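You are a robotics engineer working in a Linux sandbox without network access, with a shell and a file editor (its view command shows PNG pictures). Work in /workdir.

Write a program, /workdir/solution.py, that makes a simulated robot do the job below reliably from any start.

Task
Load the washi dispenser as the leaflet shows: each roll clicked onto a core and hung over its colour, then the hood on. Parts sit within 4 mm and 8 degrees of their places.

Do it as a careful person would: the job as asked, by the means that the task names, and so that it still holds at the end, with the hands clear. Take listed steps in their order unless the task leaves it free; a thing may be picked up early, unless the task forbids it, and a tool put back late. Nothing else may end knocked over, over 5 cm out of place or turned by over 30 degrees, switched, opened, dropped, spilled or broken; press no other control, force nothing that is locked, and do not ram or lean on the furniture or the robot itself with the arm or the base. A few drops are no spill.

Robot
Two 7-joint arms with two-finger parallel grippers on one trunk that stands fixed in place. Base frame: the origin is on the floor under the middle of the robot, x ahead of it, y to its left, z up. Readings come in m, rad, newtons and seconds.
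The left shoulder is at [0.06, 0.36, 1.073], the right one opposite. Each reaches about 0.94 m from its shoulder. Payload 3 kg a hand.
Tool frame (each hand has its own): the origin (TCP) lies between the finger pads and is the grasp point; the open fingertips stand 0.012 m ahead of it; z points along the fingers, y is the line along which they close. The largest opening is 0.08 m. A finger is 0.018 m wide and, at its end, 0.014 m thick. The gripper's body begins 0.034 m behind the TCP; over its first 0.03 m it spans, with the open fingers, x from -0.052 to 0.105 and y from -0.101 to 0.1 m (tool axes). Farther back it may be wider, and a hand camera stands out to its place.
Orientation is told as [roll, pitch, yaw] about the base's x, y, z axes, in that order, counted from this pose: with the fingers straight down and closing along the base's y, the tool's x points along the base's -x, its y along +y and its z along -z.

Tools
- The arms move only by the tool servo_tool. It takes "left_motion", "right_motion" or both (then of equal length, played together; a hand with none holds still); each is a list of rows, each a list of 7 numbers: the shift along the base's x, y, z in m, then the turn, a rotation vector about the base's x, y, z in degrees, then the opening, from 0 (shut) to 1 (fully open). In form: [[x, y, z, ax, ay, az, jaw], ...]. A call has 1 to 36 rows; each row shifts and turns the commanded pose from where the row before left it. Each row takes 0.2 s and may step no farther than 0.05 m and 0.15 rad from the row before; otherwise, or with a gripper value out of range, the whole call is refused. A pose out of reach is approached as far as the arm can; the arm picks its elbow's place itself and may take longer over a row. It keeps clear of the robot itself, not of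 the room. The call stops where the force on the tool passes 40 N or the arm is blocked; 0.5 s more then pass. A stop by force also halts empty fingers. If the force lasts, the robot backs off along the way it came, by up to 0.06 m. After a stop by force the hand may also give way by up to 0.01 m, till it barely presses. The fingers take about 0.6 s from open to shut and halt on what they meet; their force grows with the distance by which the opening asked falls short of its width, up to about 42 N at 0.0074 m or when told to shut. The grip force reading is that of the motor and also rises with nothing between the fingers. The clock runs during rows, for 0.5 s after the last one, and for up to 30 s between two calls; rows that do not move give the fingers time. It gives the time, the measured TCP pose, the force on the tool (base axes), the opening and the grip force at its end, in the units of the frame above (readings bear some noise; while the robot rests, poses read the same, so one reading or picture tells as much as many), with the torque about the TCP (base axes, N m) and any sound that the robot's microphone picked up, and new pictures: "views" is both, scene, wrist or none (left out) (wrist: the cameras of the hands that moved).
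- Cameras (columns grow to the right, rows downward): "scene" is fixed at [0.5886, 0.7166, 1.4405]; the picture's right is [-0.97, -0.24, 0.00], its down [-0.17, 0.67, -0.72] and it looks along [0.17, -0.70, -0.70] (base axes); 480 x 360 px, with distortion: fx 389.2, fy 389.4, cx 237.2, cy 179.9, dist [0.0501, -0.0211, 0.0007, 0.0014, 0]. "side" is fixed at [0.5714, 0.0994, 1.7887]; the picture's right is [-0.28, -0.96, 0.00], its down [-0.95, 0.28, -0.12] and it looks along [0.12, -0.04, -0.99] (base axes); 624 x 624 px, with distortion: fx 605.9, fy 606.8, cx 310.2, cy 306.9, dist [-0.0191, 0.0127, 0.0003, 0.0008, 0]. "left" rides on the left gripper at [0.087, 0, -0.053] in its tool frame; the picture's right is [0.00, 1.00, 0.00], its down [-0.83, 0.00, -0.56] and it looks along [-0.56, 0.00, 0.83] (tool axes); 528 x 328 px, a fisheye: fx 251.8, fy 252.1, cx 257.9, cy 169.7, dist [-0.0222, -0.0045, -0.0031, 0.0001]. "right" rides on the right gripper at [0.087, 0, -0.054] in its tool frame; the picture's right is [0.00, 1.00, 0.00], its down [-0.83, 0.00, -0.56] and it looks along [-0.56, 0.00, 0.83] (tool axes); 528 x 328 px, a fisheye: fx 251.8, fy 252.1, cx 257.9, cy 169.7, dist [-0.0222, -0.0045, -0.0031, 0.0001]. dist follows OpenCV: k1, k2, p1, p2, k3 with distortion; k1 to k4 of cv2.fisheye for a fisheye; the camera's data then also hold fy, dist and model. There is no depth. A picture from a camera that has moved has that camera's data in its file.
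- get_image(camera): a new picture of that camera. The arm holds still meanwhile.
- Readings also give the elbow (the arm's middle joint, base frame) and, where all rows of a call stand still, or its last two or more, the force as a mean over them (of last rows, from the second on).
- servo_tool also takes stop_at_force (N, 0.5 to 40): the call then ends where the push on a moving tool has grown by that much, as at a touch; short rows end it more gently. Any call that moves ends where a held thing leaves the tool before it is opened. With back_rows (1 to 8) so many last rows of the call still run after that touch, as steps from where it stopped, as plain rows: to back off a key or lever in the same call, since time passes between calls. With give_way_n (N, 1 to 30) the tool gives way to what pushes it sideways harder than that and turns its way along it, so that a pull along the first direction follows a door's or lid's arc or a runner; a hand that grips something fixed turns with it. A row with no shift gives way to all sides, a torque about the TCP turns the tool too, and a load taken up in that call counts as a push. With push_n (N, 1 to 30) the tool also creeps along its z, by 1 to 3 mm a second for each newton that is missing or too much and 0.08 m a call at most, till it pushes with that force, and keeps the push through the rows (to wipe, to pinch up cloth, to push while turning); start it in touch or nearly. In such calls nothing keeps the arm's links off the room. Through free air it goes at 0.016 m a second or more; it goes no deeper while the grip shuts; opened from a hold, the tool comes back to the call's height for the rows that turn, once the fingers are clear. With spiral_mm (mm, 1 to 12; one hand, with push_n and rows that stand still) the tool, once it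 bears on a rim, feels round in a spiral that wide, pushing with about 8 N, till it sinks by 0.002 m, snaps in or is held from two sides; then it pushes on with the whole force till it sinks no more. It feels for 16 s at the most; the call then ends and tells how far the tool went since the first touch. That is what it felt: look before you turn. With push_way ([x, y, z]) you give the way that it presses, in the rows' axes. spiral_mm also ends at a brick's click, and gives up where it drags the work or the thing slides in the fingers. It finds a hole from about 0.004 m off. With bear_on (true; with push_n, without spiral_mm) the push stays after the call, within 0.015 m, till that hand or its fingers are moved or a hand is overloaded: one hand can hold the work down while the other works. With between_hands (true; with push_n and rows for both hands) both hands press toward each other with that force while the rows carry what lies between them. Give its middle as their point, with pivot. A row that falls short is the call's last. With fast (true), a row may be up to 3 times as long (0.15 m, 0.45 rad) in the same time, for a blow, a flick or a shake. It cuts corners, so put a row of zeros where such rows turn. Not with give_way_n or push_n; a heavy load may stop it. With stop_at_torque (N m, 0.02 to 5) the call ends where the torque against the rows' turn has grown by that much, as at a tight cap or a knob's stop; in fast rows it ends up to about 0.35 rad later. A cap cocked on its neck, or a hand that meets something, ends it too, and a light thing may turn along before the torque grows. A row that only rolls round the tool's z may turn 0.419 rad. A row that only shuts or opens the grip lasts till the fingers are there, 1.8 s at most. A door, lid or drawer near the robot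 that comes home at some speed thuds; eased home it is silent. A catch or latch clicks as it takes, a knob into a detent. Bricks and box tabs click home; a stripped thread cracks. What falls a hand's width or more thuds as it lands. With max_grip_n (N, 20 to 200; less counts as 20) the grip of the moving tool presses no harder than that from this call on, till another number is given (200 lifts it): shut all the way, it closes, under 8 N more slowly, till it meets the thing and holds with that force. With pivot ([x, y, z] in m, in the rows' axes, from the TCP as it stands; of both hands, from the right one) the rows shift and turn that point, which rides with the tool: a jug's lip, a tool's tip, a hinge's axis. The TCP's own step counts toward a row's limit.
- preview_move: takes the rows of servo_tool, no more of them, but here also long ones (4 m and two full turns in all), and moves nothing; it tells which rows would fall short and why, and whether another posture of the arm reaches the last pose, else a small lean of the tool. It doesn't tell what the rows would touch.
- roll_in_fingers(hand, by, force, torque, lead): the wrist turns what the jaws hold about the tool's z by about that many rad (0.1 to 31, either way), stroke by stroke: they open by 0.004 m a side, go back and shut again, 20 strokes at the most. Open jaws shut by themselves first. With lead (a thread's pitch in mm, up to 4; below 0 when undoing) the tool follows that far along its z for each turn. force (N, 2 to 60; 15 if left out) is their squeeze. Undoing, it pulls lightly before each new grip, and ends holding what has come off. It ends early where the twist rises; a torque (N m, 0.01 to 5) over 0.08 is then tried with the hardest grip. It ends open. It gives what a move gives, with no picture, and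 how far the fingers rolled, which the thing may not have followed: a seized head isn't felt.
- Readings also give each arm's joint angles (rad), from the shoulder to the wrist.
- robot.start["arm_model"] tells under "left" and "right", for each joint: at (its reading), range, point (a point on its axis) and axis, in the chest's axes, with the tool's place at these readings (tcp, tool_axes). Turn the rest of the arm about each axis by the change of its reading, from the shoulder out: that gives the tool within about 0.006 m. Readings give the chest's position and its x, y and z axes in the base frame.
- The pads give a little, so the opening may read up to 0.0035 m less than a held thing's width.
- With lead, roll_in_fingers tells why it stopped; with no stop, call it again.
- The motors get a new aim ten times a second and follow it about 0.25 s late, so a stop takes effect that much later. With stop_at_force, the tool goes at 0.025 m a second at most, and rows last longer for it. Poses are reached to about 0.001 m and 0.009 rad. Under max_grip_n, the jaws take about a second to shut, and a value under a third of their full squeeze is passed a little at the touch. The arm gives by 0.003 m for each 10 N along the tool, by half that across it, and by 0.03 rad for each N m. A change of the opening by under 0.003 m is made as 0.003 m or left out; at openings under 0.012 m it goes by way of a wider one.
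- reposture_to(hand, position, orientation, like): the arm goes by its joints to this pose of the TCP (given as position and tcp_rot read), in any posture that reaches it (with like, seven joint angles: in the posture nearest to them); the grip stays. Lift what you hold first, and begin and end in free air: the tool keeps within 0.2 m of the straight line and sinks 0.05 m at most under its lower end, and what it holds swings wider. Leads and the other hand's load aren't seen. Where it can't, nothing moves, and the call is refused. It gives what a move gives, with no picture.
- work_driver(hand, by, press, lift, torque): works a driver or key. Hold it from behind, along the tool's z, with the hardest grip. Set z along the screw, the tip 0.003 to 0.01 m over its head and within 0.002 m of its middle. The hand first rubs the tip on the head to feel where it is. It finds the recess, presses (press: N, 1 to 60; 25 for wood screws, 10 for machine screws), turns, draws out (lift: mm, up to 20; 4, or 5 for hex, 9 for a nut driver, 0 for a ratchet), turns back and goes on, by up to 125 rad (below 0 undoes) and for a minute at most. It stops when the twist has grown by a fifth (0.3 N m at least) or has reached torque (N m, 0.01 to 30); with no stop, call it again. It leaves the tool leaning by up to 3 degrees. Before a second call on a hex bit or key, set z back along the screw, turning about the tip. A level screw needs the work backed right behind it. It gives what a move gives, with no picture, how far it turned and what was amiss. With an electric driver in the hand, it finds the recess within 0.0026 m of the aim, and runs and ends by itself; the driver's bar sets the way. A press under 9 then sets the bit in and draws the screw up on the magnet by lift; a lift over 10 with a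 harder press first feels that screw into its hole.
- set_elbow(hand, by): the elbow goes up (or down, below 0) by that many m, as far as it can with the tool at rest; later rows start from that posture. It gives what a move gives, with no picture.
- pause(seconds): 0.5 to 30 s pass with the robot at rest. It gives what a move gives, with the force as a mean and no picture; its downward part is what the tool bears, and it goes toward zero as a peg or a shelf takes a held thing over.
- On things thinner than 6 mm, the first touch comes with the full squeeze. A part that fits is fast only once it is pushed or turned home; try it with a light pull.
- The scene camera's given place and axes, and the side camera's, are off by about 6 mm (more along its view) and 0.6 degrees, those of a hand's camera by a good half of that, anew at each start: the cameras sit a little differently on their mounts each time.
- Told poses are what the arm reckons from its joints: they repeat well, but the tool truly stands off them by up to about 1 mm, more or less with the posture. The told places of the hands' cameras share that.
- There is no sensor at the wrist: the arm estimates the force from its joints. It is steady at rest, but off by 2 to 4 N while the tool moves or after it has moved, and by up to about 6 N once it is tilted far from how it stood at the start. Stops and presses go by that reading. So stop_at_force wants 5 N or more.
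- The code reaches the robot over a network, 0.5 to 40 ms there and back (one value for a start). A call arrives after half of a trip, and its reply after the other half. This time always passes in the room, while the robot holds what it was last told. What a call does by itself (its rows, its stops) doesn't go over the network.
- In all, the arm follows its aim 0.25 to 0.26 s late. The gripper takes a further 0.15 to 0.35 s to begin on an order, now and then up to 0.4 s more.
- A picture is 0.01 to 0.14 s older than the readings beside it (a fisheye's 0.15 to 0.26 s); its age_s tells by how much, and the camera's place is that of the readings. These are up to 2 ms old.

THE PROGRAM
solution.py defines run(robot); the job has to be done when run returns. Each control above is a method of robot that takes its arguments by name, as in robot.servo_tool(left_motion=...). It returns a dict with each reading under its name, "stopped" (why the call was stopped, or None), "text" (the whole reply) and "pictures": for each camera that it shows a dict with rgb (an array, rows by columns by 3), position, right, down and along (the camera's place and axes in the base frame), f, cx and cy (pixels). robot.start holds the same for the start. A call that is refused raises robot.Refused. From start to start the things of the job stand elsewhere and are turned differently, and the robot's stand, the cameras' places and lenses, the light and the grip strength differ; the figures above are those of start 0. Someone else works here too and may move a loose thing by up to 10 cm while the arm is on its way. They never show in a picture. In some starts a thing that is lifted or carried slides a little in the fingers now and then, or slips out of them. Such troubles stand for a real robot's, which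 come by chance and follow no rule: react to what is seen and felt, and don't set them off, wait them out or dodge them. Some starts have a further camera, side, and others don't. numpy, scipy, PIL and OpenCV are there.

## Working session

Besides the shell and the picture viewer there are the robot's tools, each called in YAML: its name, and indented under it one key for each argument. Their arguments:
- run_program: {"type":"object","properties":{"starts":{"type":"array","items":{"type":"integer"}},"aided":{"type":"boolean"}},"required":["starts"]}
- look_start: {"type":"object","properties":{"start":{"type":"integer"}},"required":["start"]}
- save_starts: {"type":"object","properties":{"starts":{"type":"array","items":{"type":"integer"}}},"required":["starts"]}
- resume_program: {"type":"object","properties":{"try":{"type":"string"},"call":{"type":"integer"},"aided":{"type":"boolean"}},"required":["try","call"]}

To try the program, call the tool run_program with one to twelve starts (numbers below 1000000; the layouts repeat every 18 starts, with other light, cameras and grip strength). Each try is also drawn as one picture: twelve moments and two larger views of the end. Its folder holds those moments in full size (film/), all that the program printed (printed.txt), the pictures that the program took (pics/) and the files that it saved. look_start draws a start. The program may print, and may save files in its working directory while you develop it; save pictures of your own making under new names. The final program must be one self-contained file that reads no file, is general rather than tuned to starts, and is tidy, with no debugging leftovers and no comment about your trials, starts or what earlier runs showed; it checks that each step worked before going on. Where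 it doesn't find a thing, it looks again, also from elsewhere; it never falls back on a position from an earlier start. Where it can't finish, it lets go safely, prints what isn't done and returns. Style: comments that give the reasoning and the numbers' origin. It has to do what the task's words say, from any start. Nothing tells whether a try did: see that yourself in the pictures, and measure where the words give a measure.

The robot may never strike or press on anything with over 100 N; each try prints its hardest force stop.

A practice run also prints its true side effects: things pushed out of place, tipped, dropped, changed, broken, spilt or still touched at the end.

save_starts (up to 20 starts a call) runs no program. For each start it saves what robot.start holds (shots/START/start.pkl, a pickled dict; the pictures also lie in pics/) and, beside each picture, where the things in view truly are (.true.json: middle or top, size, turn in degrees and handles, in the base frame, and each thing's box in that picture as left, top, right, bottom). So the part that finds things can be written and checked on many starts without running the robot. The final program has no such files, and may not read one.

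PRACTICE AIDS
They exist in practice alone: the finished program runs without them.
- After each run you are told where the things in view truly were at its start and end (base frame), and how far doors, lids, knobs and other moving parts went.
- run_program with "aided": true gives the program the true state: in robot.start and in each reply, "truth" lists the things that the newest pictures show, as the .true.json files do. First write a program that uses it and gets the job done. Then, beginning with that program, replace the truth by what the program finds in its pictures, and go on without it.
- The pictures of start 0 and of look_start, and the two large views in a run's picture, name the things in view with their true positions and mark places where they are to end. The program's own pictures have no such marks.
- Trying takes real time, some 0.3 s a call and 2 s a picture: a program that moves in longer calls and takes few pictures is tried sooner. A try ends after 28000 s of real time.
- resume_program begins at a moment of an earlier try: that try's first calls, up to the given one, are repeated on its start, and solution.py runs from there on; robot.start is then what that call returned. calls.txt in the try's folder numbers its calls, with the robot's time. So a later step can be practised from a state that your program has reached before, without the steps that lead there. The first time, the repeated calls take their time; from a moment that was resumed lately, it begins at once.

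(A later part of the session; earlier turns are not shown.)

View /workdir/v/m.png

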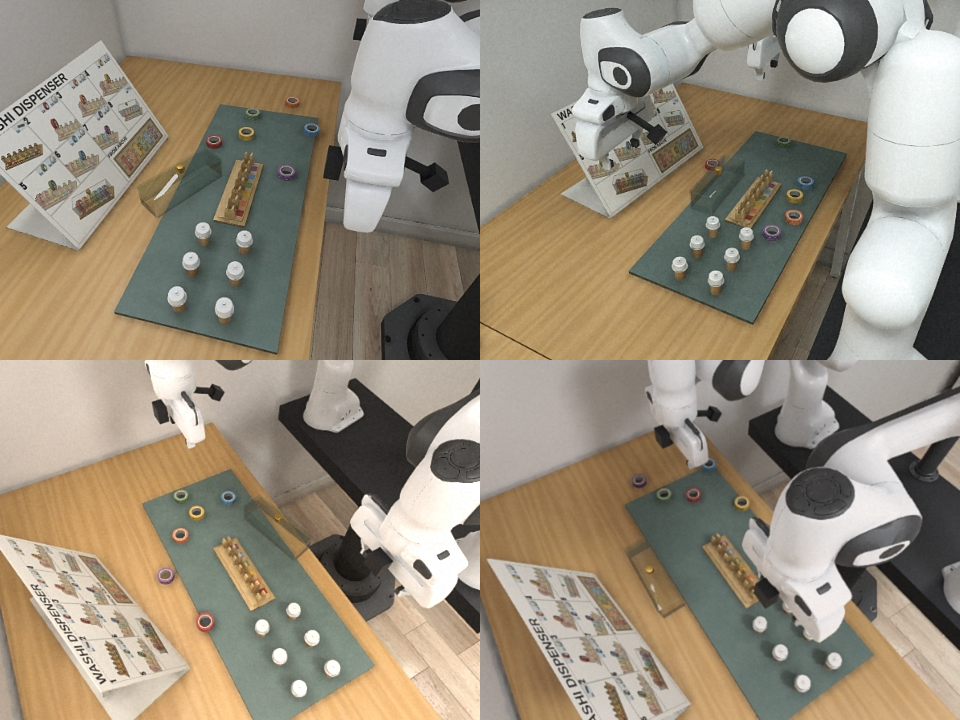

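```bash
cd /workdir && cat build.sh && wc -l src/*.py dev/*.py && cat src/a_head.py src/b_arm.py
```

```text
#!/bin/bash
cd /workdir
cat src/a_head.py src/b_arm.py src/c_vision.py src/d_things.py src/e_plan.py src/f_eyes.py src/g_job.py > v/clean.py
if [ "$1" = clean ]; then cp v/clean.py solution.py; else cat v/clean.py dev/log.py $@ > solution.py; fi
python -m py_compile solution.py && wc -l v/clean.py
   169 src/a_head.py
   178 src/b_arm.py
   242 src/c_vision.py
   246 src/d_things.py
   199 src/e_plan.py
   169 src/f_eyes.py
   419 src/g_job.py
    50 dev/base.py
    47 dev/base2.py
    22 dev/cam.py
    14 dev/collect.py
    48 dev/colstat.py
    26 dev/e1.py
    44 dev/e2.py
    37 dev/e3.py
     7 dev/e4.py
     3 dev/ed.py
    53 dev/eyes_true.py
    49 dev/fit1.py
    33 dev/kin.py
   136 dev/log.py
    61 dev/mock.py
    14 dev/mont.py
    32 dev/obs.py
    18 dev/rect0.py
    23 dev/stress.py
    54 dev/vis.py
    15 dev/vis2.py
    12 dev/zoom.py
  2420 total
"""Loads the washi dispenser: six rolls, each clicked onto a core and hung over its colour, then the hood.

A roll lies flat and has to end upright, but hand and camera only clear the board within about 45 degrees of
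straight down. So the quarter turn is made in two halves: the roll is pressed onto a core, taken again with the hand
leaning one way, stood on its rim with the hand leaning the other way, and taken from above to be hung. Every step
starts from what the hand cameras show of the roll, so one that was moved or has slipped is taken up where it is.

Poses are 4 x 4 matrices in the base frame; lengths are in metres, angles in degrees unless they are joint angles.
"""
from dataclasses import dataclass

import cv2
import numpy as np
from scipy.spatial.transform import Rotation

# ---------------------------------------------------------------------------------------------------------------------
# Sizes of the parts, measured in close pictures of them. Where the parts are is found anew in every run.
# ---------------------------------------------------------------------------------------------------------------------
MM = 0.001
COLOURS = ("red", "orange", "yellow", "green", "blue", "purple")    # the leaflet's order, and that of the bays

BOARD_HALF = (155 * MM, 360 * MM)       # half its depth and half its length
BOARD_THICK = 9 * MM

# Roll and core share one frame: the origin in the roll's middle, z along the axle, away from the core's flange.
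ROLL_R, ROLL_HALF = 22.15 * MM, 7.6 * MM
CARD_R = 16.7 * MM                      # of the white card ring inside the tape
FLANGE_R, FLANGE_Z = 17.55 * MM, -9.15 * MM
HUB_R, HUB_TOP = 14.7 * MM, 8 * MM
PIN_R, PIN_Z = 2.9 * MM, 14.2 * MM      # the axle pins end this far from the middle
POST_R, POST_TOP = 12 * MM, 32 * MM     # above the board
SEAT_Z = 41 * MM                        # middle of a core on its post, above the board

# Dispenser frame: the origin under its middle, y along it toward the red end, the colour patches on the -x side.
PLATE = (37 * MM, 106.5 * MM, 7 * MM)   # half width, half length, height of the top
PLINTH = (28.65 * MM, 98.5 * MM, 12 * MM)
UPRIGHT = (12 * MM, 5.5 * MM, 47 * MM)
BAY_PITCH = 31.2 * MM
BAY_Y = (2.5 - np.arange(6)) * BAY_PITCH
AXLE_Z = 37.4 * MM
PATCH_X, PATCH_HALF = -17.7 * MM, 9 * MM

# Hood frame: the origin in the knob's head, y along the hood.
HOOD_HALF, HOOD_WALL = np.array([32.8, 102.1]) * MM, 2 * MM
HOOD_FOOT, HOOD_ROOF = -72.5 * MM, -12.8 * MM
KNOB_R, KNOB_Z, STEM_R = 9.65 * MM, (-5 * MM, 6.5 * MM), 5.8 * MM


class Unfinished(Exception):
    """The job cannot be carried on."""


# ---------------------------------------------------------------------------------------------------------------------
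# Poses and shapes
# ---------------------------------------------------------------------------------------------------------------------
X, Y, Z = np.eye(3)
DOWN = np.diag([-1.0, 1.0, -1.0, 1.0])      # the tool at zero roll, pitch and yaw


def shift(position):
    pose = np.eye(4)
    pose[:3, 3] = position
    return pose


def spin(axis, degrees):
    pose = np.eye(4)
    pose[:3, :3] = cv2.Rodrigues(np.asarray(axis, float) * np.radians(degrees))[0]
    return pose


def raised(pose, height):
    """One pose or many, moved straight up."""
    pose = np.array(pose)
    pose[..., 2, 3] += height
    return pose


def apply(pose, points):
    """Points (n x 3) of the frame `pose` in the outer frame; with many poses, for each of them."""
    return points @ np.swapaxes(pose[..., :3, :3], -1, -2) + pose[..., None, :3, 3]


def upright(position, azimuth=0.0, tilt=0.0):
    """A frame whose z leans by `tilt` toward `azimuth`; its y stays level."""
    return shift(position) @ spin(Z, azimuth) @ spin(Y, tilt)


def around(position, axis):
    """The frame of a round thing from its middle and its axis."""
    return upright(position, np.degrees(np.arctan2(axis[1], axis[0])), angle(axis, Z))


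def aligned(frame, position, axis):
    """The frame moved to the position and tipped, by the least turn, so that its z is the axis."""
    frame = spin(unit(np.cross(frame[:3, 2], axis)), angle(frame[:3, 2], axis)) @ frame
    frame[:3, 3] = position
    return frame


def unit(vectors):
    return vectors / (np.linalg.norm(vectors, axis=-1, keepdims=True) + 1e-12)


def angle(a, b):
    return np.degrees(np.arctan2(np.linalg.norm(np.cross(a, b), axis=-1), np.sum(a * b, axis=-1)))


def distance(a, b):
    return np.linalg.norm(a[..., :3, 3] - b[..., :3, 3], axis=-1)


def rotation_between(a, b):
    """The rotation vector (rad, outer axes) that turns pose a into pose b."""
    turn = b[..., :3, :3] @ np.swapaxes(a[..., :3, :3], -1, -2)
    return Rotation.from_matrix(turn.reshape(-1, 3, 3)).as_rotvec().reshape(turn.shape[:-1])


def turn_between(a, b):
    return np.degrees(np.linalg.norm(rotation_between(a, b), axis=-1))


def blend(a, b, shares):
    """The poses at these shares of the straight way from a to b."""
    shares = np.asarray(shares, float)[:, None]
    poses = np.tile(a, (len(shares), 1, 1))
    poses[:, :3, 3] += shares * (b[:3, 3] - a[:3, 3])
    poses[:, :3, :3] = Rotation.from_rotvec(shares * rotation_between(a, b)).as_matrix() @ a[:3, :3]
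    return poses


def grid(*axes):
    """All combinations of the values, one a row."""
    return np.stack(np.meshgrid(*axes, indexing="ij"), axis=-1).reshape(-1, len(axes))


def span(half, step):
    """Values about `step` apart from -half to half, 0 among them."""
    return np.linspace(-half, half, 2 * round(half / step) + 1)


def box(half, *heights):
    """The corners of a rectangle about the z axis, at each of the heights."""
    return grid((-half[0], half[0]), (-half[1], half[1]), heights)


def drum(radius, *heights, count=48):
    """Points on a circle about the z axis, at each of the heights."""
    turn, z = grid(np.arange(count) * 2 * np.pi / count, heights).T
    return np.stack([radius * np.cos(turn), radius * np.sin(turn), z], axis=1)


def block(frame, half_x, half_y, top, radius=0.0):
    """An upright obstacle with rounded corners under the frame, `top` higher than its origin."""
    yaw = np.arctan2(-frame[0, 1], frame[1, 1])
    return frame[0, 3], frame[1, 3], yaw, half_x, half_y, radius, frame[2, 3] + top


def clearance(points, blocks):
    """The least gap between sets of points (... x n x 3) and the blocks."""
    least = np.full(points.shape[:-2], np.inf)
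    for x, y, yaw, half_x, half_y, radius, top in blocks:
        dx, dy, c, s = points[..., 0] - x, points[..., 1] - y, np.cos(yaw), np.sin(yaw)
        u, v = np.abs(dx * c + dy * s) - half_x + radius, np.abs(dy * c - dx * s) - half_y + radius
        beside = np.hypot(np.maximum(u, 0), np.maximum(v, 0)) + np.minimum(np.maximum(u, v), 0) - radius
        least = np.minimum(least, np.maximum(beside, points[..., 2] - top).min(axis=-1))
    return least


# ---------------------------------------------------------------------------------------------------------------------
# The arms
# ---------------------------------------------------------------------------------------------------------------------
FULL_OPENING = 80 * MM
ROW_STEP, ROW_TURN, ROWS_A_CALL = 45 * MM, 0.14, 36     # a little inside servo_tool's limits for a row


class Chain:
    """The kinematics of one arm, from robot.start["arm_model"]. All methods take many postures or poses at once."""

    def __init__(self, start, side):
        model = start["arm_model"][side]
        chest = shift(start["chest position"])
        chest[:3, :3] = np.transpose(start["chest axes"])
        self.rest = np.array(model["at"])
        self.low, self.high = np.transpose(model["range"])
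        self.points = apply(chest, np.array(model["point"]))
        axes = np.array(model["axis"]) @ chest[:3, :3].T
        self.axes = axes / np.linalg.norm(axes, axis=1, keepdims=True)
        self.skews = np.cross(np.eye(3)[None], self.axes[:, None])
        tool = shift(model["tcp"])
        tool[:3, :3] = Rotation.from_matrix(np.transpose(model["tool_axes"])).as_matrix()
        self.tool = chest @ tool

    def forward(self, q):
        """The tool's pose, and the point and axis of every joint."""
        frame = np.tile(np.eye(4), (len(q), 1, 1))
        joint = frame.copy()
        points, axes = np.empty((2, len(q), 7, 3))
        for i, (point, skew) in enumerate(zip(self.points, self.skews)):
            points[:, i] = frame[:, :3, :3] @ point + frame[:, :3, 3]
            axes[:, i] = frame[:, :3, :3] @ self.axes[i]
            change = (q[:, i] - self.rest[i])[:, None, None]
            joint[:, :3, :3] = np.eye(3) + np.sin(change) * skew + (1 - np.cos(change)) * (skew @ skew)
            joint[:, :3, 3] = point - joint[:, :3, :3] @ point
            frame = frame @ joint
        return frame @ self.tool, points, axes

    def step(self, q, goals, wish=0.0):
        """One least-squares step toward the goals; `wish` is followed as far as it leaves the tool at rest."""
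        tool, points, axes = self.forward(q)
        error = np.hstack([goals[:, :3, 3] - tool[:, :3, 3], rotation_between(tool, goals)])
        columns = np.concatenate([np.cross(axes, tool[:, None, :3, 3] - points), axes], axis=2)
        jacobian = np.swapaxes(columns, 1, 2)
        wish = np.broadcast_to(wish, q.shape)
        rest = error[..., None] - jacobian @ wish[..., None]
        change = wish + (columns @ np.linalg.solve(jacobian @ columns + 2e-4 * np.eye(6), rest))[..., 0]
        return q + change * np.minimum(1, 0.4 / (np.abs(change).max(axis=1, keepdims=True) + 1e-9))

    def margin(self, q, goals):
        """How far (rad) the nearest joint is from its limit; -1 where the posture misses its goal."""
        tool = self.forward(q)[0]
        reached = (distance(tool, goals) < 1.5 * MM) & (np.linalg.norm(rotation_between(tool, goals), axis=1) < 0.01)
        room = np.minimum(q - self.low, self.high - q)
        room[:, 3] = np.minimum(room[:, 3], q[:, 3] - 0.55)     # the elbow is straight at 0.47 rad
        return np.where(reached, room.min(axis=1), -1.0)

    def solve(self, goals):
        """A comfortable posture for each goal, and its margin: the elbow up and all joints away from their limits."""
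        q = np.tile(self.rest, (len(goals), 1))
        middle, half = (self.low + self.high) / 2, (self.high - self.low) / 2
        for count in range(24):
            # The last joint turns about the tool's z, so it is set outright; this picks its turn within the range.
            tool, _, axes = self.forward(q)
            x_now, x_goal = tool[:, :3, 0], goals[:, :3, 0]
            twist = np.arctan2(np.sum(np.cross(x_now, x_goal) * axes[:, 6], axis=1), np.sum(x_now * x_goal, axis=1))
            q[:, 6] = (q[:, 6] + twist - middle[6] + np.pi) % (2 * np.pi) + middle[6] - np.pi
            wish = -0.6 * ((q - middle) / half) ** 7
            wish[:, 2] -= 0.3 * q[:, 2]
            q = np.clip(self.step(q, goals, wish if count < 20 else 0.0), self.low, self.high)
        return q, self.margin(q, goals)

    def follow(self, q, path):
        """The postures along a path of poses, and the least margin. The servo, too, takes the least joint motion."""
        postures = []
        for goal in path:
            q = self.step(self.step(q[None], goal[None]), goal[None])[0]
            postures.append(q)
        postures = np.array(postures)
        return postures, self.margin(postures, path).min()

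    def moved(self, q, goal):
        """The posture that q becomes when the tool goes straight to the goal."""
        return self.follow(q, way(self.forward(q[None])[0][0], [goal]))[0][-1]

    def spheres(self, q):
        """Middles (postures x 11 x 3) and radii of balls that cover the arm from the upper arm to the hand."""
        tool, points, _ = self.forward(q)
        shoulder, elbow, wrist = points[:, 1], points[:, 3], points[:, 5]
        along = [(shoulder + elbow) / 2] + [elbow + share * (wrist - elbow) for share in (0, 0.25, 0.5, 0.75, 1)]
        hand = apply(tool, np.array([[0, 0, -200], [0, 0, -110], [0, 65, -65], [0, -65, -65], [70, 0, -65]]) * MM)
        middles = np.concatenate([np.stack(along, axis=1), hand], axis=1)
        return middles, np.array([90, 100, 85, 80, 85, 90, 65, 55, 55, 55, 50]) * MM


def way(start, stops, step=ROW_STEP):
    """Poses one row apart that go through the stops in straight lines, easing in and out of each."""
    poses = []
    for stop in stops:
        size = max(distance(start, stop) / step, np.linalg.norm(rotation_between(start, stop)) / ROW_TURN)
        if size > 1e-4:
            time = np.linspace(0, 1, int(np.ceil(1.5 * size)) + 1)[1:]      # the easing peaks at 1.5 times the mean
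            poses.extend(blend(start, stop, time * time * (3 - 2 * time)))
        start = stop
    return np.array(poses or [start])


class Arm:
    """One arm. Rows count from the commanded pose, which no reading tells, so `aim` keeps track of it."""

    def __init__(self, robot, side):
        self.robot, self.side = robot, side
        self.chain = Chain(robot.start, side)
        self.read(robot.start)
        self.aim = self.pose
        self.opening = min(self.width, FULL_OPENING)
        self.mount = None       # the hand camera's pose in the tool frame ...
        self.gains = np.ones(3, np.float32)     # ... and its white balance

    def read(self, reply):
        self.pose = shift(reply[self.side + "_position"])
        self.pose[:3, :3] = Rotation.from_euler("xyz", reply[self.side + "_tcp_rot"]).as_matrix() @ DOWN[:3, :3]
        self.q = np.array(reply[self.side + "_joint angles"])
        self.width = reply[self.side + "_grip_width"]
        self.stopped = reply["stopped"]
        self.text = reply["text"]

    def play(self, poses, **options):
        """Runs the poses as rows. Returns False if a call was stopped."""
        for first in range(0, len(poses), ROWS_A_CALL):
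            part = poses[first:first + ROWS_A_CALL]
            before = np.concatenate([self.aim[None], part[:-1]])
            rows = np.column_stack([part[:, :3, 3] - before[:, :3, 3], np.degrees(rotation_between(before, part)),
                                    np.full(len(part), self.opening / FULL_OPENING)])
            self.read(self.robot.servo_tool(**{self.side + "_motion": rows.tolist()}, **options))
            self.aim = self.pose if self.stopped else part[-1]      # a stop draws the command back to the tool
            if self.stopped:
                return False
        return True

    def move(self, *stops, step=ROW_STEP):
        """Goes through free air and comes to rest. Returns whether it arrived."""
        for _ in range(2):
            poses = way(self.aim, stops, step)
            if not self.play(np.concatenate([poses, poses[-1:], poses[-1:]])):      # two still rows to settle
                return False
            if distance(self.pose, self.aim) < 2.5 * MM and np.linalg.norm(rotation_between(self.pose, self.aim)) < 0.02:
                # The tool rests within 1 mm of the command, by chance on either side: a share of the gap is real.
                self.aim = blend(self.aim, self.pose, [0.3])[0]
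                return True
            self.aim, stops = self.pose, stops[-1:]
        return False

    def feel(self, goal, force):
        """Goes slowly toward the goal until the push has grown by `force`. Returns whether it met something."""
        return not self.play(way(self.aim, [goal]), stop_at_force=force)

    def seek_hole(self):
        """From resting on a rim, feels round for the hole and pushes home."""
        self.play(np.array([self.aim] * 2), push_n=25, push_way=[0, 0, -1], spiral_mm=4)
        self.aim = self.pose

    def jaws(self, opening):
        self.opening = opening
        self.play(self.aim[None])

    def reposture(self, goal, like):
        """Goes by the joints, into the posture nearest to `like`. Returns whether it arrived."""
        orientation = Rotation.from_matrix(goal[:3, :3] @ DOWN[:3, :3]).as_euler("xyz")
        try:
            self.read(self.robot.reposture_to(hand=self.side, position=goal[:3, 3].tolist(),
                                              orientation=orientation.tolist(), like=like.tolist()))
        except self.robot.Refused:
            return False
        self.aim = self.pose
        return not self.stopped
```

```bash
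cd /workdir && cat src/e_plan.py src/f_eyes.py
```

```text
# ---------------------------------------------------------------------------------------------------------------------
# Choosing grips and ways
# ---------------------------------------------------------------------------------------------------------------------
TURNS = np.arange(-180, 180, 10)        # the hand's turn about the axis of what it takes
HOVER = 55 * MM                         # from this far over a grip the camera has the thing in its middle
PARKED = {"left": shift((0.36, 0.34, 1.10)) @ DOWN, "right": shift((0.36, -0.34, 1.10)) @ DOWN}


def finger_points(opening):
    """Points on both fingers in the tool frame: 18 mm wide, 14 mm thick at the tip and thicker toward the hand."""
    x, side, outer, z = grid((-9, 0, 9), (-1, 1), (0, 1), (12, 0, -12, -24)).T
    return np.stack([x * MM, side * (opening / 2 + outer * (17 - z / 4) * MM), z * MM], axis=1)


def hand_points():
    """Points on the rest of the hand in the tool frame: its body, the box on its back, the camera and the wrist."""
    across = np.linspace(-104, 104, 15)
    camera = [(x, y, z) for x, z in ((94, -49), (111, -71), (92, -84), (75, -61), (55, -78)) for y in (-15, 0, 15)]
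    return np.vstack([grid((-20, 0, 20), across, (-35,)), grid((-28, 28), across[::2], (-70,)),
                      grid((-30, -52), (-20, 0, 20), (-45, -81)), camera, drum(45, -108, count=12)]) * MM


HAND = hand_points()


def shortfall(value, good, least):
    """A cost that is 0 from `good` on, 1 at `least` and endless below that."""
    return np.where(value < least, np.inf, (np.maximum(good - value, 0) / (good - least)) ** 2)


@dataclass
class Plan:
    """How one arm takes a thing and where it sets it down."""
    arm: Arm
    cost: float
    grip: np.ndarray        # the tool in the thing's frame
    target: np.ndarray      # where the thing goes
    take: np.ndarray        # the tool as it takes the thing ...
    put: np.ndarray         # ... and as it lets go
    q: np.ndarray           # the posture for `take`
    height: float = 0.0     # of the tool while it carries

    def stops(self):
        """The corners of the way from taking to letting go."""
        return [raised(pose, self.height - pose[2, 3]) for pose in (self.take, self.put)] + [self.put]


class Planner:
    """Rates grips by the room that hand and arm have, and by how far the joints are from their limits."""

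    def __init__(self, arms, scene):
        self.arms, self.scene = arms, scene
        # One arm works at a time, so each has to clear the other only where that one is parked.
        self.parked = {arm: arm.chain.solve(PARKED[arm.side][None])[0][0] for arm in arms}
        self.failed = {arm: [] for arm in arms}     # tool poses where something went wrong, so that others are tried

    def other(self, arm):
        return self.arms[1 - self.arms.index(arm)]

    def arm_clearance(self, arm, q):
        middles, radii = arm.chain.spheres(q)
        other = self.other(arm)
        others, other_radii = other.chain.spheres(self.parked[other][None])
        between = np.linalg.norm(middles[:, :, None] - others[0], axis=3) - radii[:, None] - other_radii
        # The hand's own points are finer than its balls, so only the arm above it is held against the room.
        room = clearance(middles[:, :7, None], self.scene.room()) - radii[:7]
        return np.minimum(between.min(axis=(1, 2)), room.min(axis=1))

    def hand_clearance(self, tools, opening):
        points = apply(tools, np.vstack([HAND, finger_points(opening)]))
        return clearance(points, self.scene.blocks() + self.scene.floor() + self.scene.room())

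    def backed_off(self, tools, thing, frames):
        """The tool poses drawn back along the fingers until the tips are 2.5 mm over whatever lies under them."""
        tips = finger_points(thing.opening)
        tips = apply(tools, tips[tips[:, 2] > 10 * MM])
        heights, up = thing.over_ground(self.scene, frames, tips)
        tools = np.array(tools)
        along = tools[..., :3, 2]
        back = (2.5 * MM - heights.min(axis=-1)) / np.maximum(-np.sum(along * up, axis=-1), 0.3)
        tools[..., :3, 3] -= along * np.maximum(back, thing.least_back)[..., None]
        return tools

    def rate(self, arm, thing, frames, leans):
        """Cost, posture and tool pose (frames x leans x turns) of every way to hold `thing` at each of the frames."""
        grips = np.array([[spin(Z, turn) @ spin(Y, lean) @ DOWN for turn in TURNS] for lean in leans])
        frames = np.asarray(frames)[:, None, None]
        tools = self.backed_off(frames @ grips, thing, frames)
        # Past 56 degrees from straight down the hand meets the board; the jaws stay about level so both tips clear.
        slant = np.abs(90 - angle(tools[..., :3, 1], Z))
        cost = np.where((angle(tools[..., :3, 2], -Z) < 56) & (slant < 21), 0.06 * slant, np.inf)
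        cost += np.array(list(leans.values()))[:, None] + 0.1 * (distance(tools, frames) / (4 * MM)) ** 2
        cost += thing.turn_cost * np.sin(np.radians(TURNS)) ** 2
        # Once may be chance; a grip like one that has failed three times is given up.
        failures = sum((distance(tools, failed) < 15 * MM) & (turn_between(tools, failed) < 18) for failed in self.failed[arm])
        cost += np.where(failures < 3, 3 * failures, np.inf)

        live = np.isfinite(cost)
        hand, fingers = apply(tools[live], HAND), apply(tools[live], finger_points(thing.opening))
        blocks = self.scene.blocks(thing)
        gap = np.minimum(clearance(fingers, blocks), clearance(hand, blocks + self.scene.floor()))
        cost[live] += 5 * shortfall(gap, 14 * MM, 2.5 * MM)
        cost[live] += 3 * shortfall(clearance(np.hstack([hand, fingers]), self.scene.room()), 50 * MM, 0)

        live = np.isfinite(cost)
        q = np.zeros(cost.shape + (7,))
        if live.any():
            q[live], margin = arm.chain.solve(tools[live])
            cost[live] += 3 * shortfall(margin, 0.35, 0.06) + 3 * shortfall(self.arm_clearance(arm, q[live]), 0.04, 0)
            cost += 0.1 * (q[..., 6] + 0.5) ** 2        # of equal grips, the one that leaves the wrist mid-range
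        return cost, q, tools

    def ease(self, thing, frames, leans, arms=None):
        """For each frame, the cost of the best way to hold the thing there."""
        return np.min([self.rate(arm, thing, frames, leans)[0].min(axis=(1, 2)) for arm in arms or self.arms], axis=0)

    def plan(self, thing, leans, targets, then=None):
        """The best way to bring the thing to one of the targets, given as (cost, frame), or None.

        `leans` maps each angle allowed between the fingers and the thing's axis to its cost; `then` gives the cost of
        the next step for some frames.
        """
        targets = sorted(targets, key=lambda target: target[0])
        takes = {arm: self.rate(arm, thing, [thing.pose], leans) for arm in self.arms}
        # A round thing can be set down at any turn about its axis; the hood only one way round or the other.
        mismatch = np.where((TURNS[:, None] - TURNS) % thing.symmetry == 0, 0, np.inf)
        cheapest = min(cost.min() for cost, _, _ in takes.values())
        best = None
        for first in range(0, len(targets), 12):
            prior, frames = map(np.array, zip(*targets[first:first + 12]))
            if np.isinf(cheapest) or best and best.cost < cheapest + prior[0] + 2:
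                break
            prior = prior + (then(frames) if then else 0)
            for arm, (take_cost, take_q, take) in takes.items():
                usable = np.isfinite(take_cost[0]).any(axis=1)
                if not usable.any():
                    continue
                take_cost, take_q, take = take_cost[0, usable], take_q[0, usable], take[0, usable]
                put_cost, put_q, put = self.rate(arm, thing, frames, {lean: 0 for lean in np.array(list(leans))[usable]})
                effort = np.linalg.norm(take_q[None, :, :, None] - put_q[:, :, None], axis=-1)
                cost = prior[:, None, None, None] + take_cost[..., None] + put_cost[:, :, None] + mismatch + 0.3 * effort
                for f, lean, a, b in zip(*np.unravel_index(np.argsort(cost, axis=None)[:25], cost.shape)):
                    if cost[f, lean, a, b] >= (best.cost if best else np.inf):
                        break
                    grip = np.linalg.inv(thing.pose) @ take[lean, a]
                    plan = Plan(arm, cost[f, lean, a, b], grip, frames[f], take[lean, a],
                                frames[f] @ spin(Z, TURNS[b] - TURNS[a]) @ grip, take_q[lean, a])
                    if self.set_height(plan, thing):
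                        best = plan
        return best

    def set_height(self, plan, thing):
        """Finds the lowest height at which the thing can be carried, since a slip from low down does least harm."""
        points = np.vstack([HAND, finger_points(thing.opening), apply(np.linalg.inv(plan.grip), thing.outline())])
        lowest = max(plan.take[2, 3] + 25 * MM, plan.put[2, 3] + thing.hover)
        for plan.height in lowest + np.arange(0, 0.13, 0.01):
            stops = plan.stops()
            across = apply(way(stops[0], stops[1:2], step=15 * MM), points)
            if clearance(across, self.scene.blocks(thing) + self.scene.floor()).min() > 10 * MM:
                return (clearance(across, self.scene.room()).min() > 0
                        and self.can_follow(plan.arm, plan.q, way(plan.take, stops, step=0.08), 0.04))
        return False

    def can_follow(self, arm, q, path, least_margin):
        postures, margin = arm.chain.follow(q, path)
        return margin > least_margin and self.arm_clearance(arm, postures).min() > 0

    def free_way(self, arm, goal, q_goal, onward=()):
        """Stops on which the empty hand gets to the goal by plain rows and can go on from there, or None."""
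        points = np.vstack([HAND, finger_points(arm.opening)])
        lowest = max(arm.aim[2, 3], goal[2, 3])
        for height in lowest + np.arange(0, 0.13, 0.02):
            stops = [raised(pose, height - pose[2, 3]) for pose in (arm.aim, goal)] + [goal]
            across = apply(way(stops[0], stops[1:2], step=20 * MM), points)
            if clearance(across, self.scene.blocks() + self.scene.floor()).min() > 15 * MM:
                path = way(arm.aim, stops, step=0.08)
                postures, _ = arm.chain.follow(arm.q, path)
                # Plain rows let the elbow wander; half a radian off the planned posture is where it is put right.
                if (np.abs(postures[-1] - q_goal).max() < 0.5 and clearance(across, self.scene.room()).min() > 0
                        and self.can_follow(arm, arm.q, np.concatenate([path, way(goal, onward, step=0.08)]), 0.1)):
                    return stops
                return None
        return None

    def viewpoint(self, arm, point, yaw, lean, reach):
        """A tool pose and posture whose camera looks at the point from `reach` away, or from as near as can be."""
        tool = spin(Z, yaw) @ spin(Y, lean) @ DOWN
        camera = tool @ arm.mount
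        tool = shift(point - reach * camera[:3, 2] - camera[:3, 3]) @ tool
        shifts = grid(np.arange(-0.24, 0.121, 0.03), np.arange(-0.15, 0.151, 0.05), (0, 0.03, 0.06))
        tools = np.array([shift(each) @ tool for each in shifts])
        q, margin = arm.chain.solve(tools)
        gap = self.hand_clearance(tools, FULL_OPENING)
        cost = (np.linalg.norm(shifts, axis=1) / 0.05 + shortfall(margin, 0.3, 0.1) + shortfall(gap, 0.03, 0.018)
                + shortfall(self.arm_clearance(arm, q), 0.04, 0.01))
        best = np.argmin(cost)
        return cost[best], tools[best], q[best]


# ---------------------------------------------------------------------------------------------------------------------
# Finding the things
# ---------------------------------------------------------------------------------------------------------------------
def nearest(views, point, count=3):
    """The views that show the point largest."""
    ring = drum(15 * MM, 0, count=6) + point
    return sorted((view for view in views if view.shows(ring).mean() > 0.6), key=lambda view: view.scale(point))[:count]


class Eyes:
    """Keeps the scene up to date from the hand cameras' pictures."""

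    def __init__(self, robot, arms, scene):
        self.robot, self.arms, self.scene = robot, arms, scene

    def view(self, arm):
        picture = self.robot.get_image(camera=arm.side)["pictures"][arm.side]
        if arm.mount is None:
            told = shift(picture["position"])
            axes = np.transpose([picture["right"], picture["down"], picture["along"]])
            told[:3, :3] = Rotation.from_matrix(axes).as_matrix()
            arm.mount = np.linalg.inv(arm.pose) @ told
        return View(arm, picture)

    # -- once, at the start ---------------------------------------------------------------------------------------

    def find_board(self, views):
        """The board is the rectangle of its size that has wood all round it. Its colour sets the white balance."""
        # Tried are all places on a table between 0.66 and 0.84 m high where the arms could work.
        shifts = grid(span(0.27, 0.012), span(0.24, 0.012), span(0.09, 0.03))
        pose, = scan(BOARD_PARTS, views, [shift((0.6, 0.0, 0.75))], shifts, 14 * MM)
        turns = [pose @ spin(Z, yaw) for yaw in span(12, 1.5)]
        pose, = scan(BOARD_PARTS, views, turns, grid(*[span(0.02, 0.005)] * 3), 7 * MM)
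        points = apply(pose, grid(span(0.9 * BOARD_HALF[0], 0.01), span(0.9 * BOARD_HALF[1], 0.01), (0,)))
        if not all(view.shows(points).any() for view in views):
            return False
        for view in views:
            seen = np.median(view.read(view.rgb, view.project(points[view.shows(points)])[None])[0], axis=0)
            view.arm.gains = np.float32(np.exp(np.insert(CHROMA["board"], 1, 0)) * seen[1] / seen)
            view.balance()
        found = fit(BOARD_PARTS, views, pose, (10, 10, 10, 0, 0, 2))
        self.scene.board = found.pose
        return found.agreement > 0.3

    def gauge(self, view):
        """The dispenser's edges in one view, or None. Each view gets a fit of its own, as the camera may be 6 mm off."""
        dispenser = self.scene.dispenser
        shifts = grid(span(0.016, 0.002), span(0.016, 0.002), (0,))
        pose, = scan(dispenser.parts(), [view], [dispenser.pose], shifts, 2.5 * MM)
        found = fit(dispenser.parts(), [view], pose, (3, 3, 5, 1, 1, 2), [dispenser.uprights(pose)])
        if found.agreement > 0.4 and found.sight > 0.3:
            return find_edges(dispenser.parts(), view, found.pose, 1.5, [dispenser.uprights(found.pose)])
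        return None

    def calibrate(self, edges, overview):
        """Finds how the cameras truly sit: only with the true mounts do all views of the dispenser agree on its pose.

        Returns False if they can't be made to agree, as when the dispenser was moved between them.
        """
        guess, told = self.scene.dispenser.pose, [arm.mount for arm in self.arms]
        # The spreads of the dispenser's pose, of each mount and of the tool's pose in each view, by the robot's notes.
        spreads = [(5, 5, 5, 0, 0, 2)] + [(3, 3, 3, 0.4, 0.4, 0.4)] * 2 + [(0.4, 0.4, 0.4, 0.08, 0.08, 0.08)] * len(edges)
        spreads = np.multiply(spreads, (MM, MM, MM, 1, 1, 1))

        def poses(values):
            changes = [nudge(each) for each in values.reshape(-1, 6) * spreads]
            return guess @ changes[0], dict(zip(self.arms, np.matmul(told, changes[1:3]))), changes[3:]

        def misses(values):
            dispenser, mounts, errors = poses(values)
            return np.concatenate([each.misses(dispenser, each.view.tool @ error @ mounts[each.view.arm])
                                   for each, error in zip(edges, errors)])

        values = np.zeros(spreads.size)
        for tolerance in (10, 3, 0.8):
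            values = settle(misses, values, tolerance)
        hits = np.split(np.abs(misses(values)) < 1.2, np.cumsum([len(each.points) for each in edges[:-1]]))
        if min(each.mean() for each in hits) < 0.6:
            return False
        self.scene.dispenser.pose, mounts, _ = poses(values)
        for arm in self.arms:
            arm.mount = mounts[arm]
        board = raised(self.scene.board, self.scene.dispenser.pose[2, 3] - self.scene.board[2, 3])
        self.scene.board = fit(BOARD_PARTS, overview, board, (5, 5, 0, 0, 0, 1)).pose
        return True

    def find_cores(self, views):
        """The frames of the cores that stand on posts."""
        cores = []
        for point in self.patches(views, "white", SEAT_Z + HUB_TOP, FLANGE_R + 2 * MM, 12, on_board=True):
            core = self.core(nearest(views, point), shift(point - HUB_TOP * Z))
            if core is not None and all(distance(core, other) > 2 * FLANGE_R for other in cores):
                cores.append(core)
        return cores

    # -- searching ------------------------------------------------------------------------------------------------

    def patches(self, views, material, height, radius, count, on_board=False):
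        """Where, at that height over board or table, the views agree most on a patch of the material of that size."""
        step = 4 * MM
        xs, ys = span(0.3, step), span(0.6, step)
        points = apply(self.scene.board, grid(xs, ys, (0,))).reshape(len(xs), len(ys), 3)
        floor = self.scene.floor_height(points)
        points[..., 2] = floor + height
        votes, weights = 0, 0
        for view in views:
            pixels = view.project(points)
            rays = view.camera[:3, 3] - points
            # Near and steep views count most.
            weight = view.read(view.clear, pixels) * np.abs(0.3 * rays[..., 2] / np.sum(rays ** 2, axis=-1)) ** 3
            votes, weights = votes + weight * view.read(view.shares[material], pixels), weights + weight
        votes = votes / (weights + 0.01) * (floor == self.scene.board[2, 3] if on_board else 1)
        away = np.hypot(*np.meshgrid(*[span(1.5 * radius, step)] * 2)) / radius
        middle, rim = 1.0 * (away < 1), 1.0 * (abs(away - 1.25) < 0.25)
        votes = cv2.filter2D(votes, -1, middle / middle.sum() - rim / rim.sum())
        tops = (votes == cv2.dilate(votes, np.ones((11, 11)))) & (votes > 0.03)
        tops &= clearance(points[..., None, :], self.scene.room()) > 0      # the leaflet has pictures of everything
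        return points[tops][np.argsort(-votes[tops])[:count]]

    def search(self, thing, views, thorough):
        """The likeliest sighting of a missing thing, or None. Unless `thorough`, it must lie as such things do."""
        best = None
        for height in thing.heights if thorough else thing.heights[:1]:
            for point in self.patches(views, thing.material, height, thing.radius, 3, thing is self.scene.dispenser):
                near = nearest(views, point)
                guesses = thing.guesses(near, point, thorough) if near else []
                if guesses:
                    found = best_fit(thing.parts(), near, guesses, thing.spread, self.scene.screens(thing))
                    if found.sight > 0.35 and (best is None or found.agreement > best.agreement):
                        best = found
                        if best.agreement > thing.sure:
                            return best
        return best

    # -- close looks ----------------------------------------------------------------------------------------------

    def confirm(self, thing, views):
        """Measures the thing anew where it should be, give or take 16 mm. If it isn't there, it is missing."""
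        parts, blocks = thing.parts(), self.scene.screens(thing)
        shifted = scan(parts, views, [thing.pose], grid(span(0.016, 0.002), span(0.016, 0.002), (0,)), 2 * MM)
        found = best_fit(parts, views, [thing.pose, *shifted], thing.spread, blocks)
        for twin in thing.twins(found.pose):
            other = fit(parts, views, twin, thing.spread, blocks)
            if other.evidence > 1.1 * abs(found.evidence):
                found = other
        if found.sight < 0.15:
            return True         # too little of it is in sight to say anything new
        if found.agreement < thing.sure - 0.1:
            thing.lose()
            return False
        self.scene.update(thing, found.pose)
        return True

    def review(self, view, but):
        """Marks as missing whatever the view should show plainly and doesn't: someone has moved it."""
        for thing in self.scene.things:
            if thing is not but and not thing.placed and view.scale(thing.pose[:3, 3]) < 1.1 * MM:
                found = fit(thing.parts(), [view], thing.pose, thing.spread, self.scene.screens(thing), (4, 2))
                if found.sight > 0.6 and found.agreement < thing.sure - 0.3:
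                    thing.lose()

    @staticmethod
    def core(views, guess):
        """The frame of a core that stands on its post within 12 mm of the guess, or None."""
        pose, = scan(CORE_PARTS, views, [guess], grid(span(0.012, 0.002), span(0.012, 0.002), (0,)), 2 * MM)
        found = fit(CORE_PARTS, views, pose, (3, 3, 0.3, 0, 0, 0), reaches=WIDE[1:])
        return found.pose if found.agreement > 0.5 else None
```

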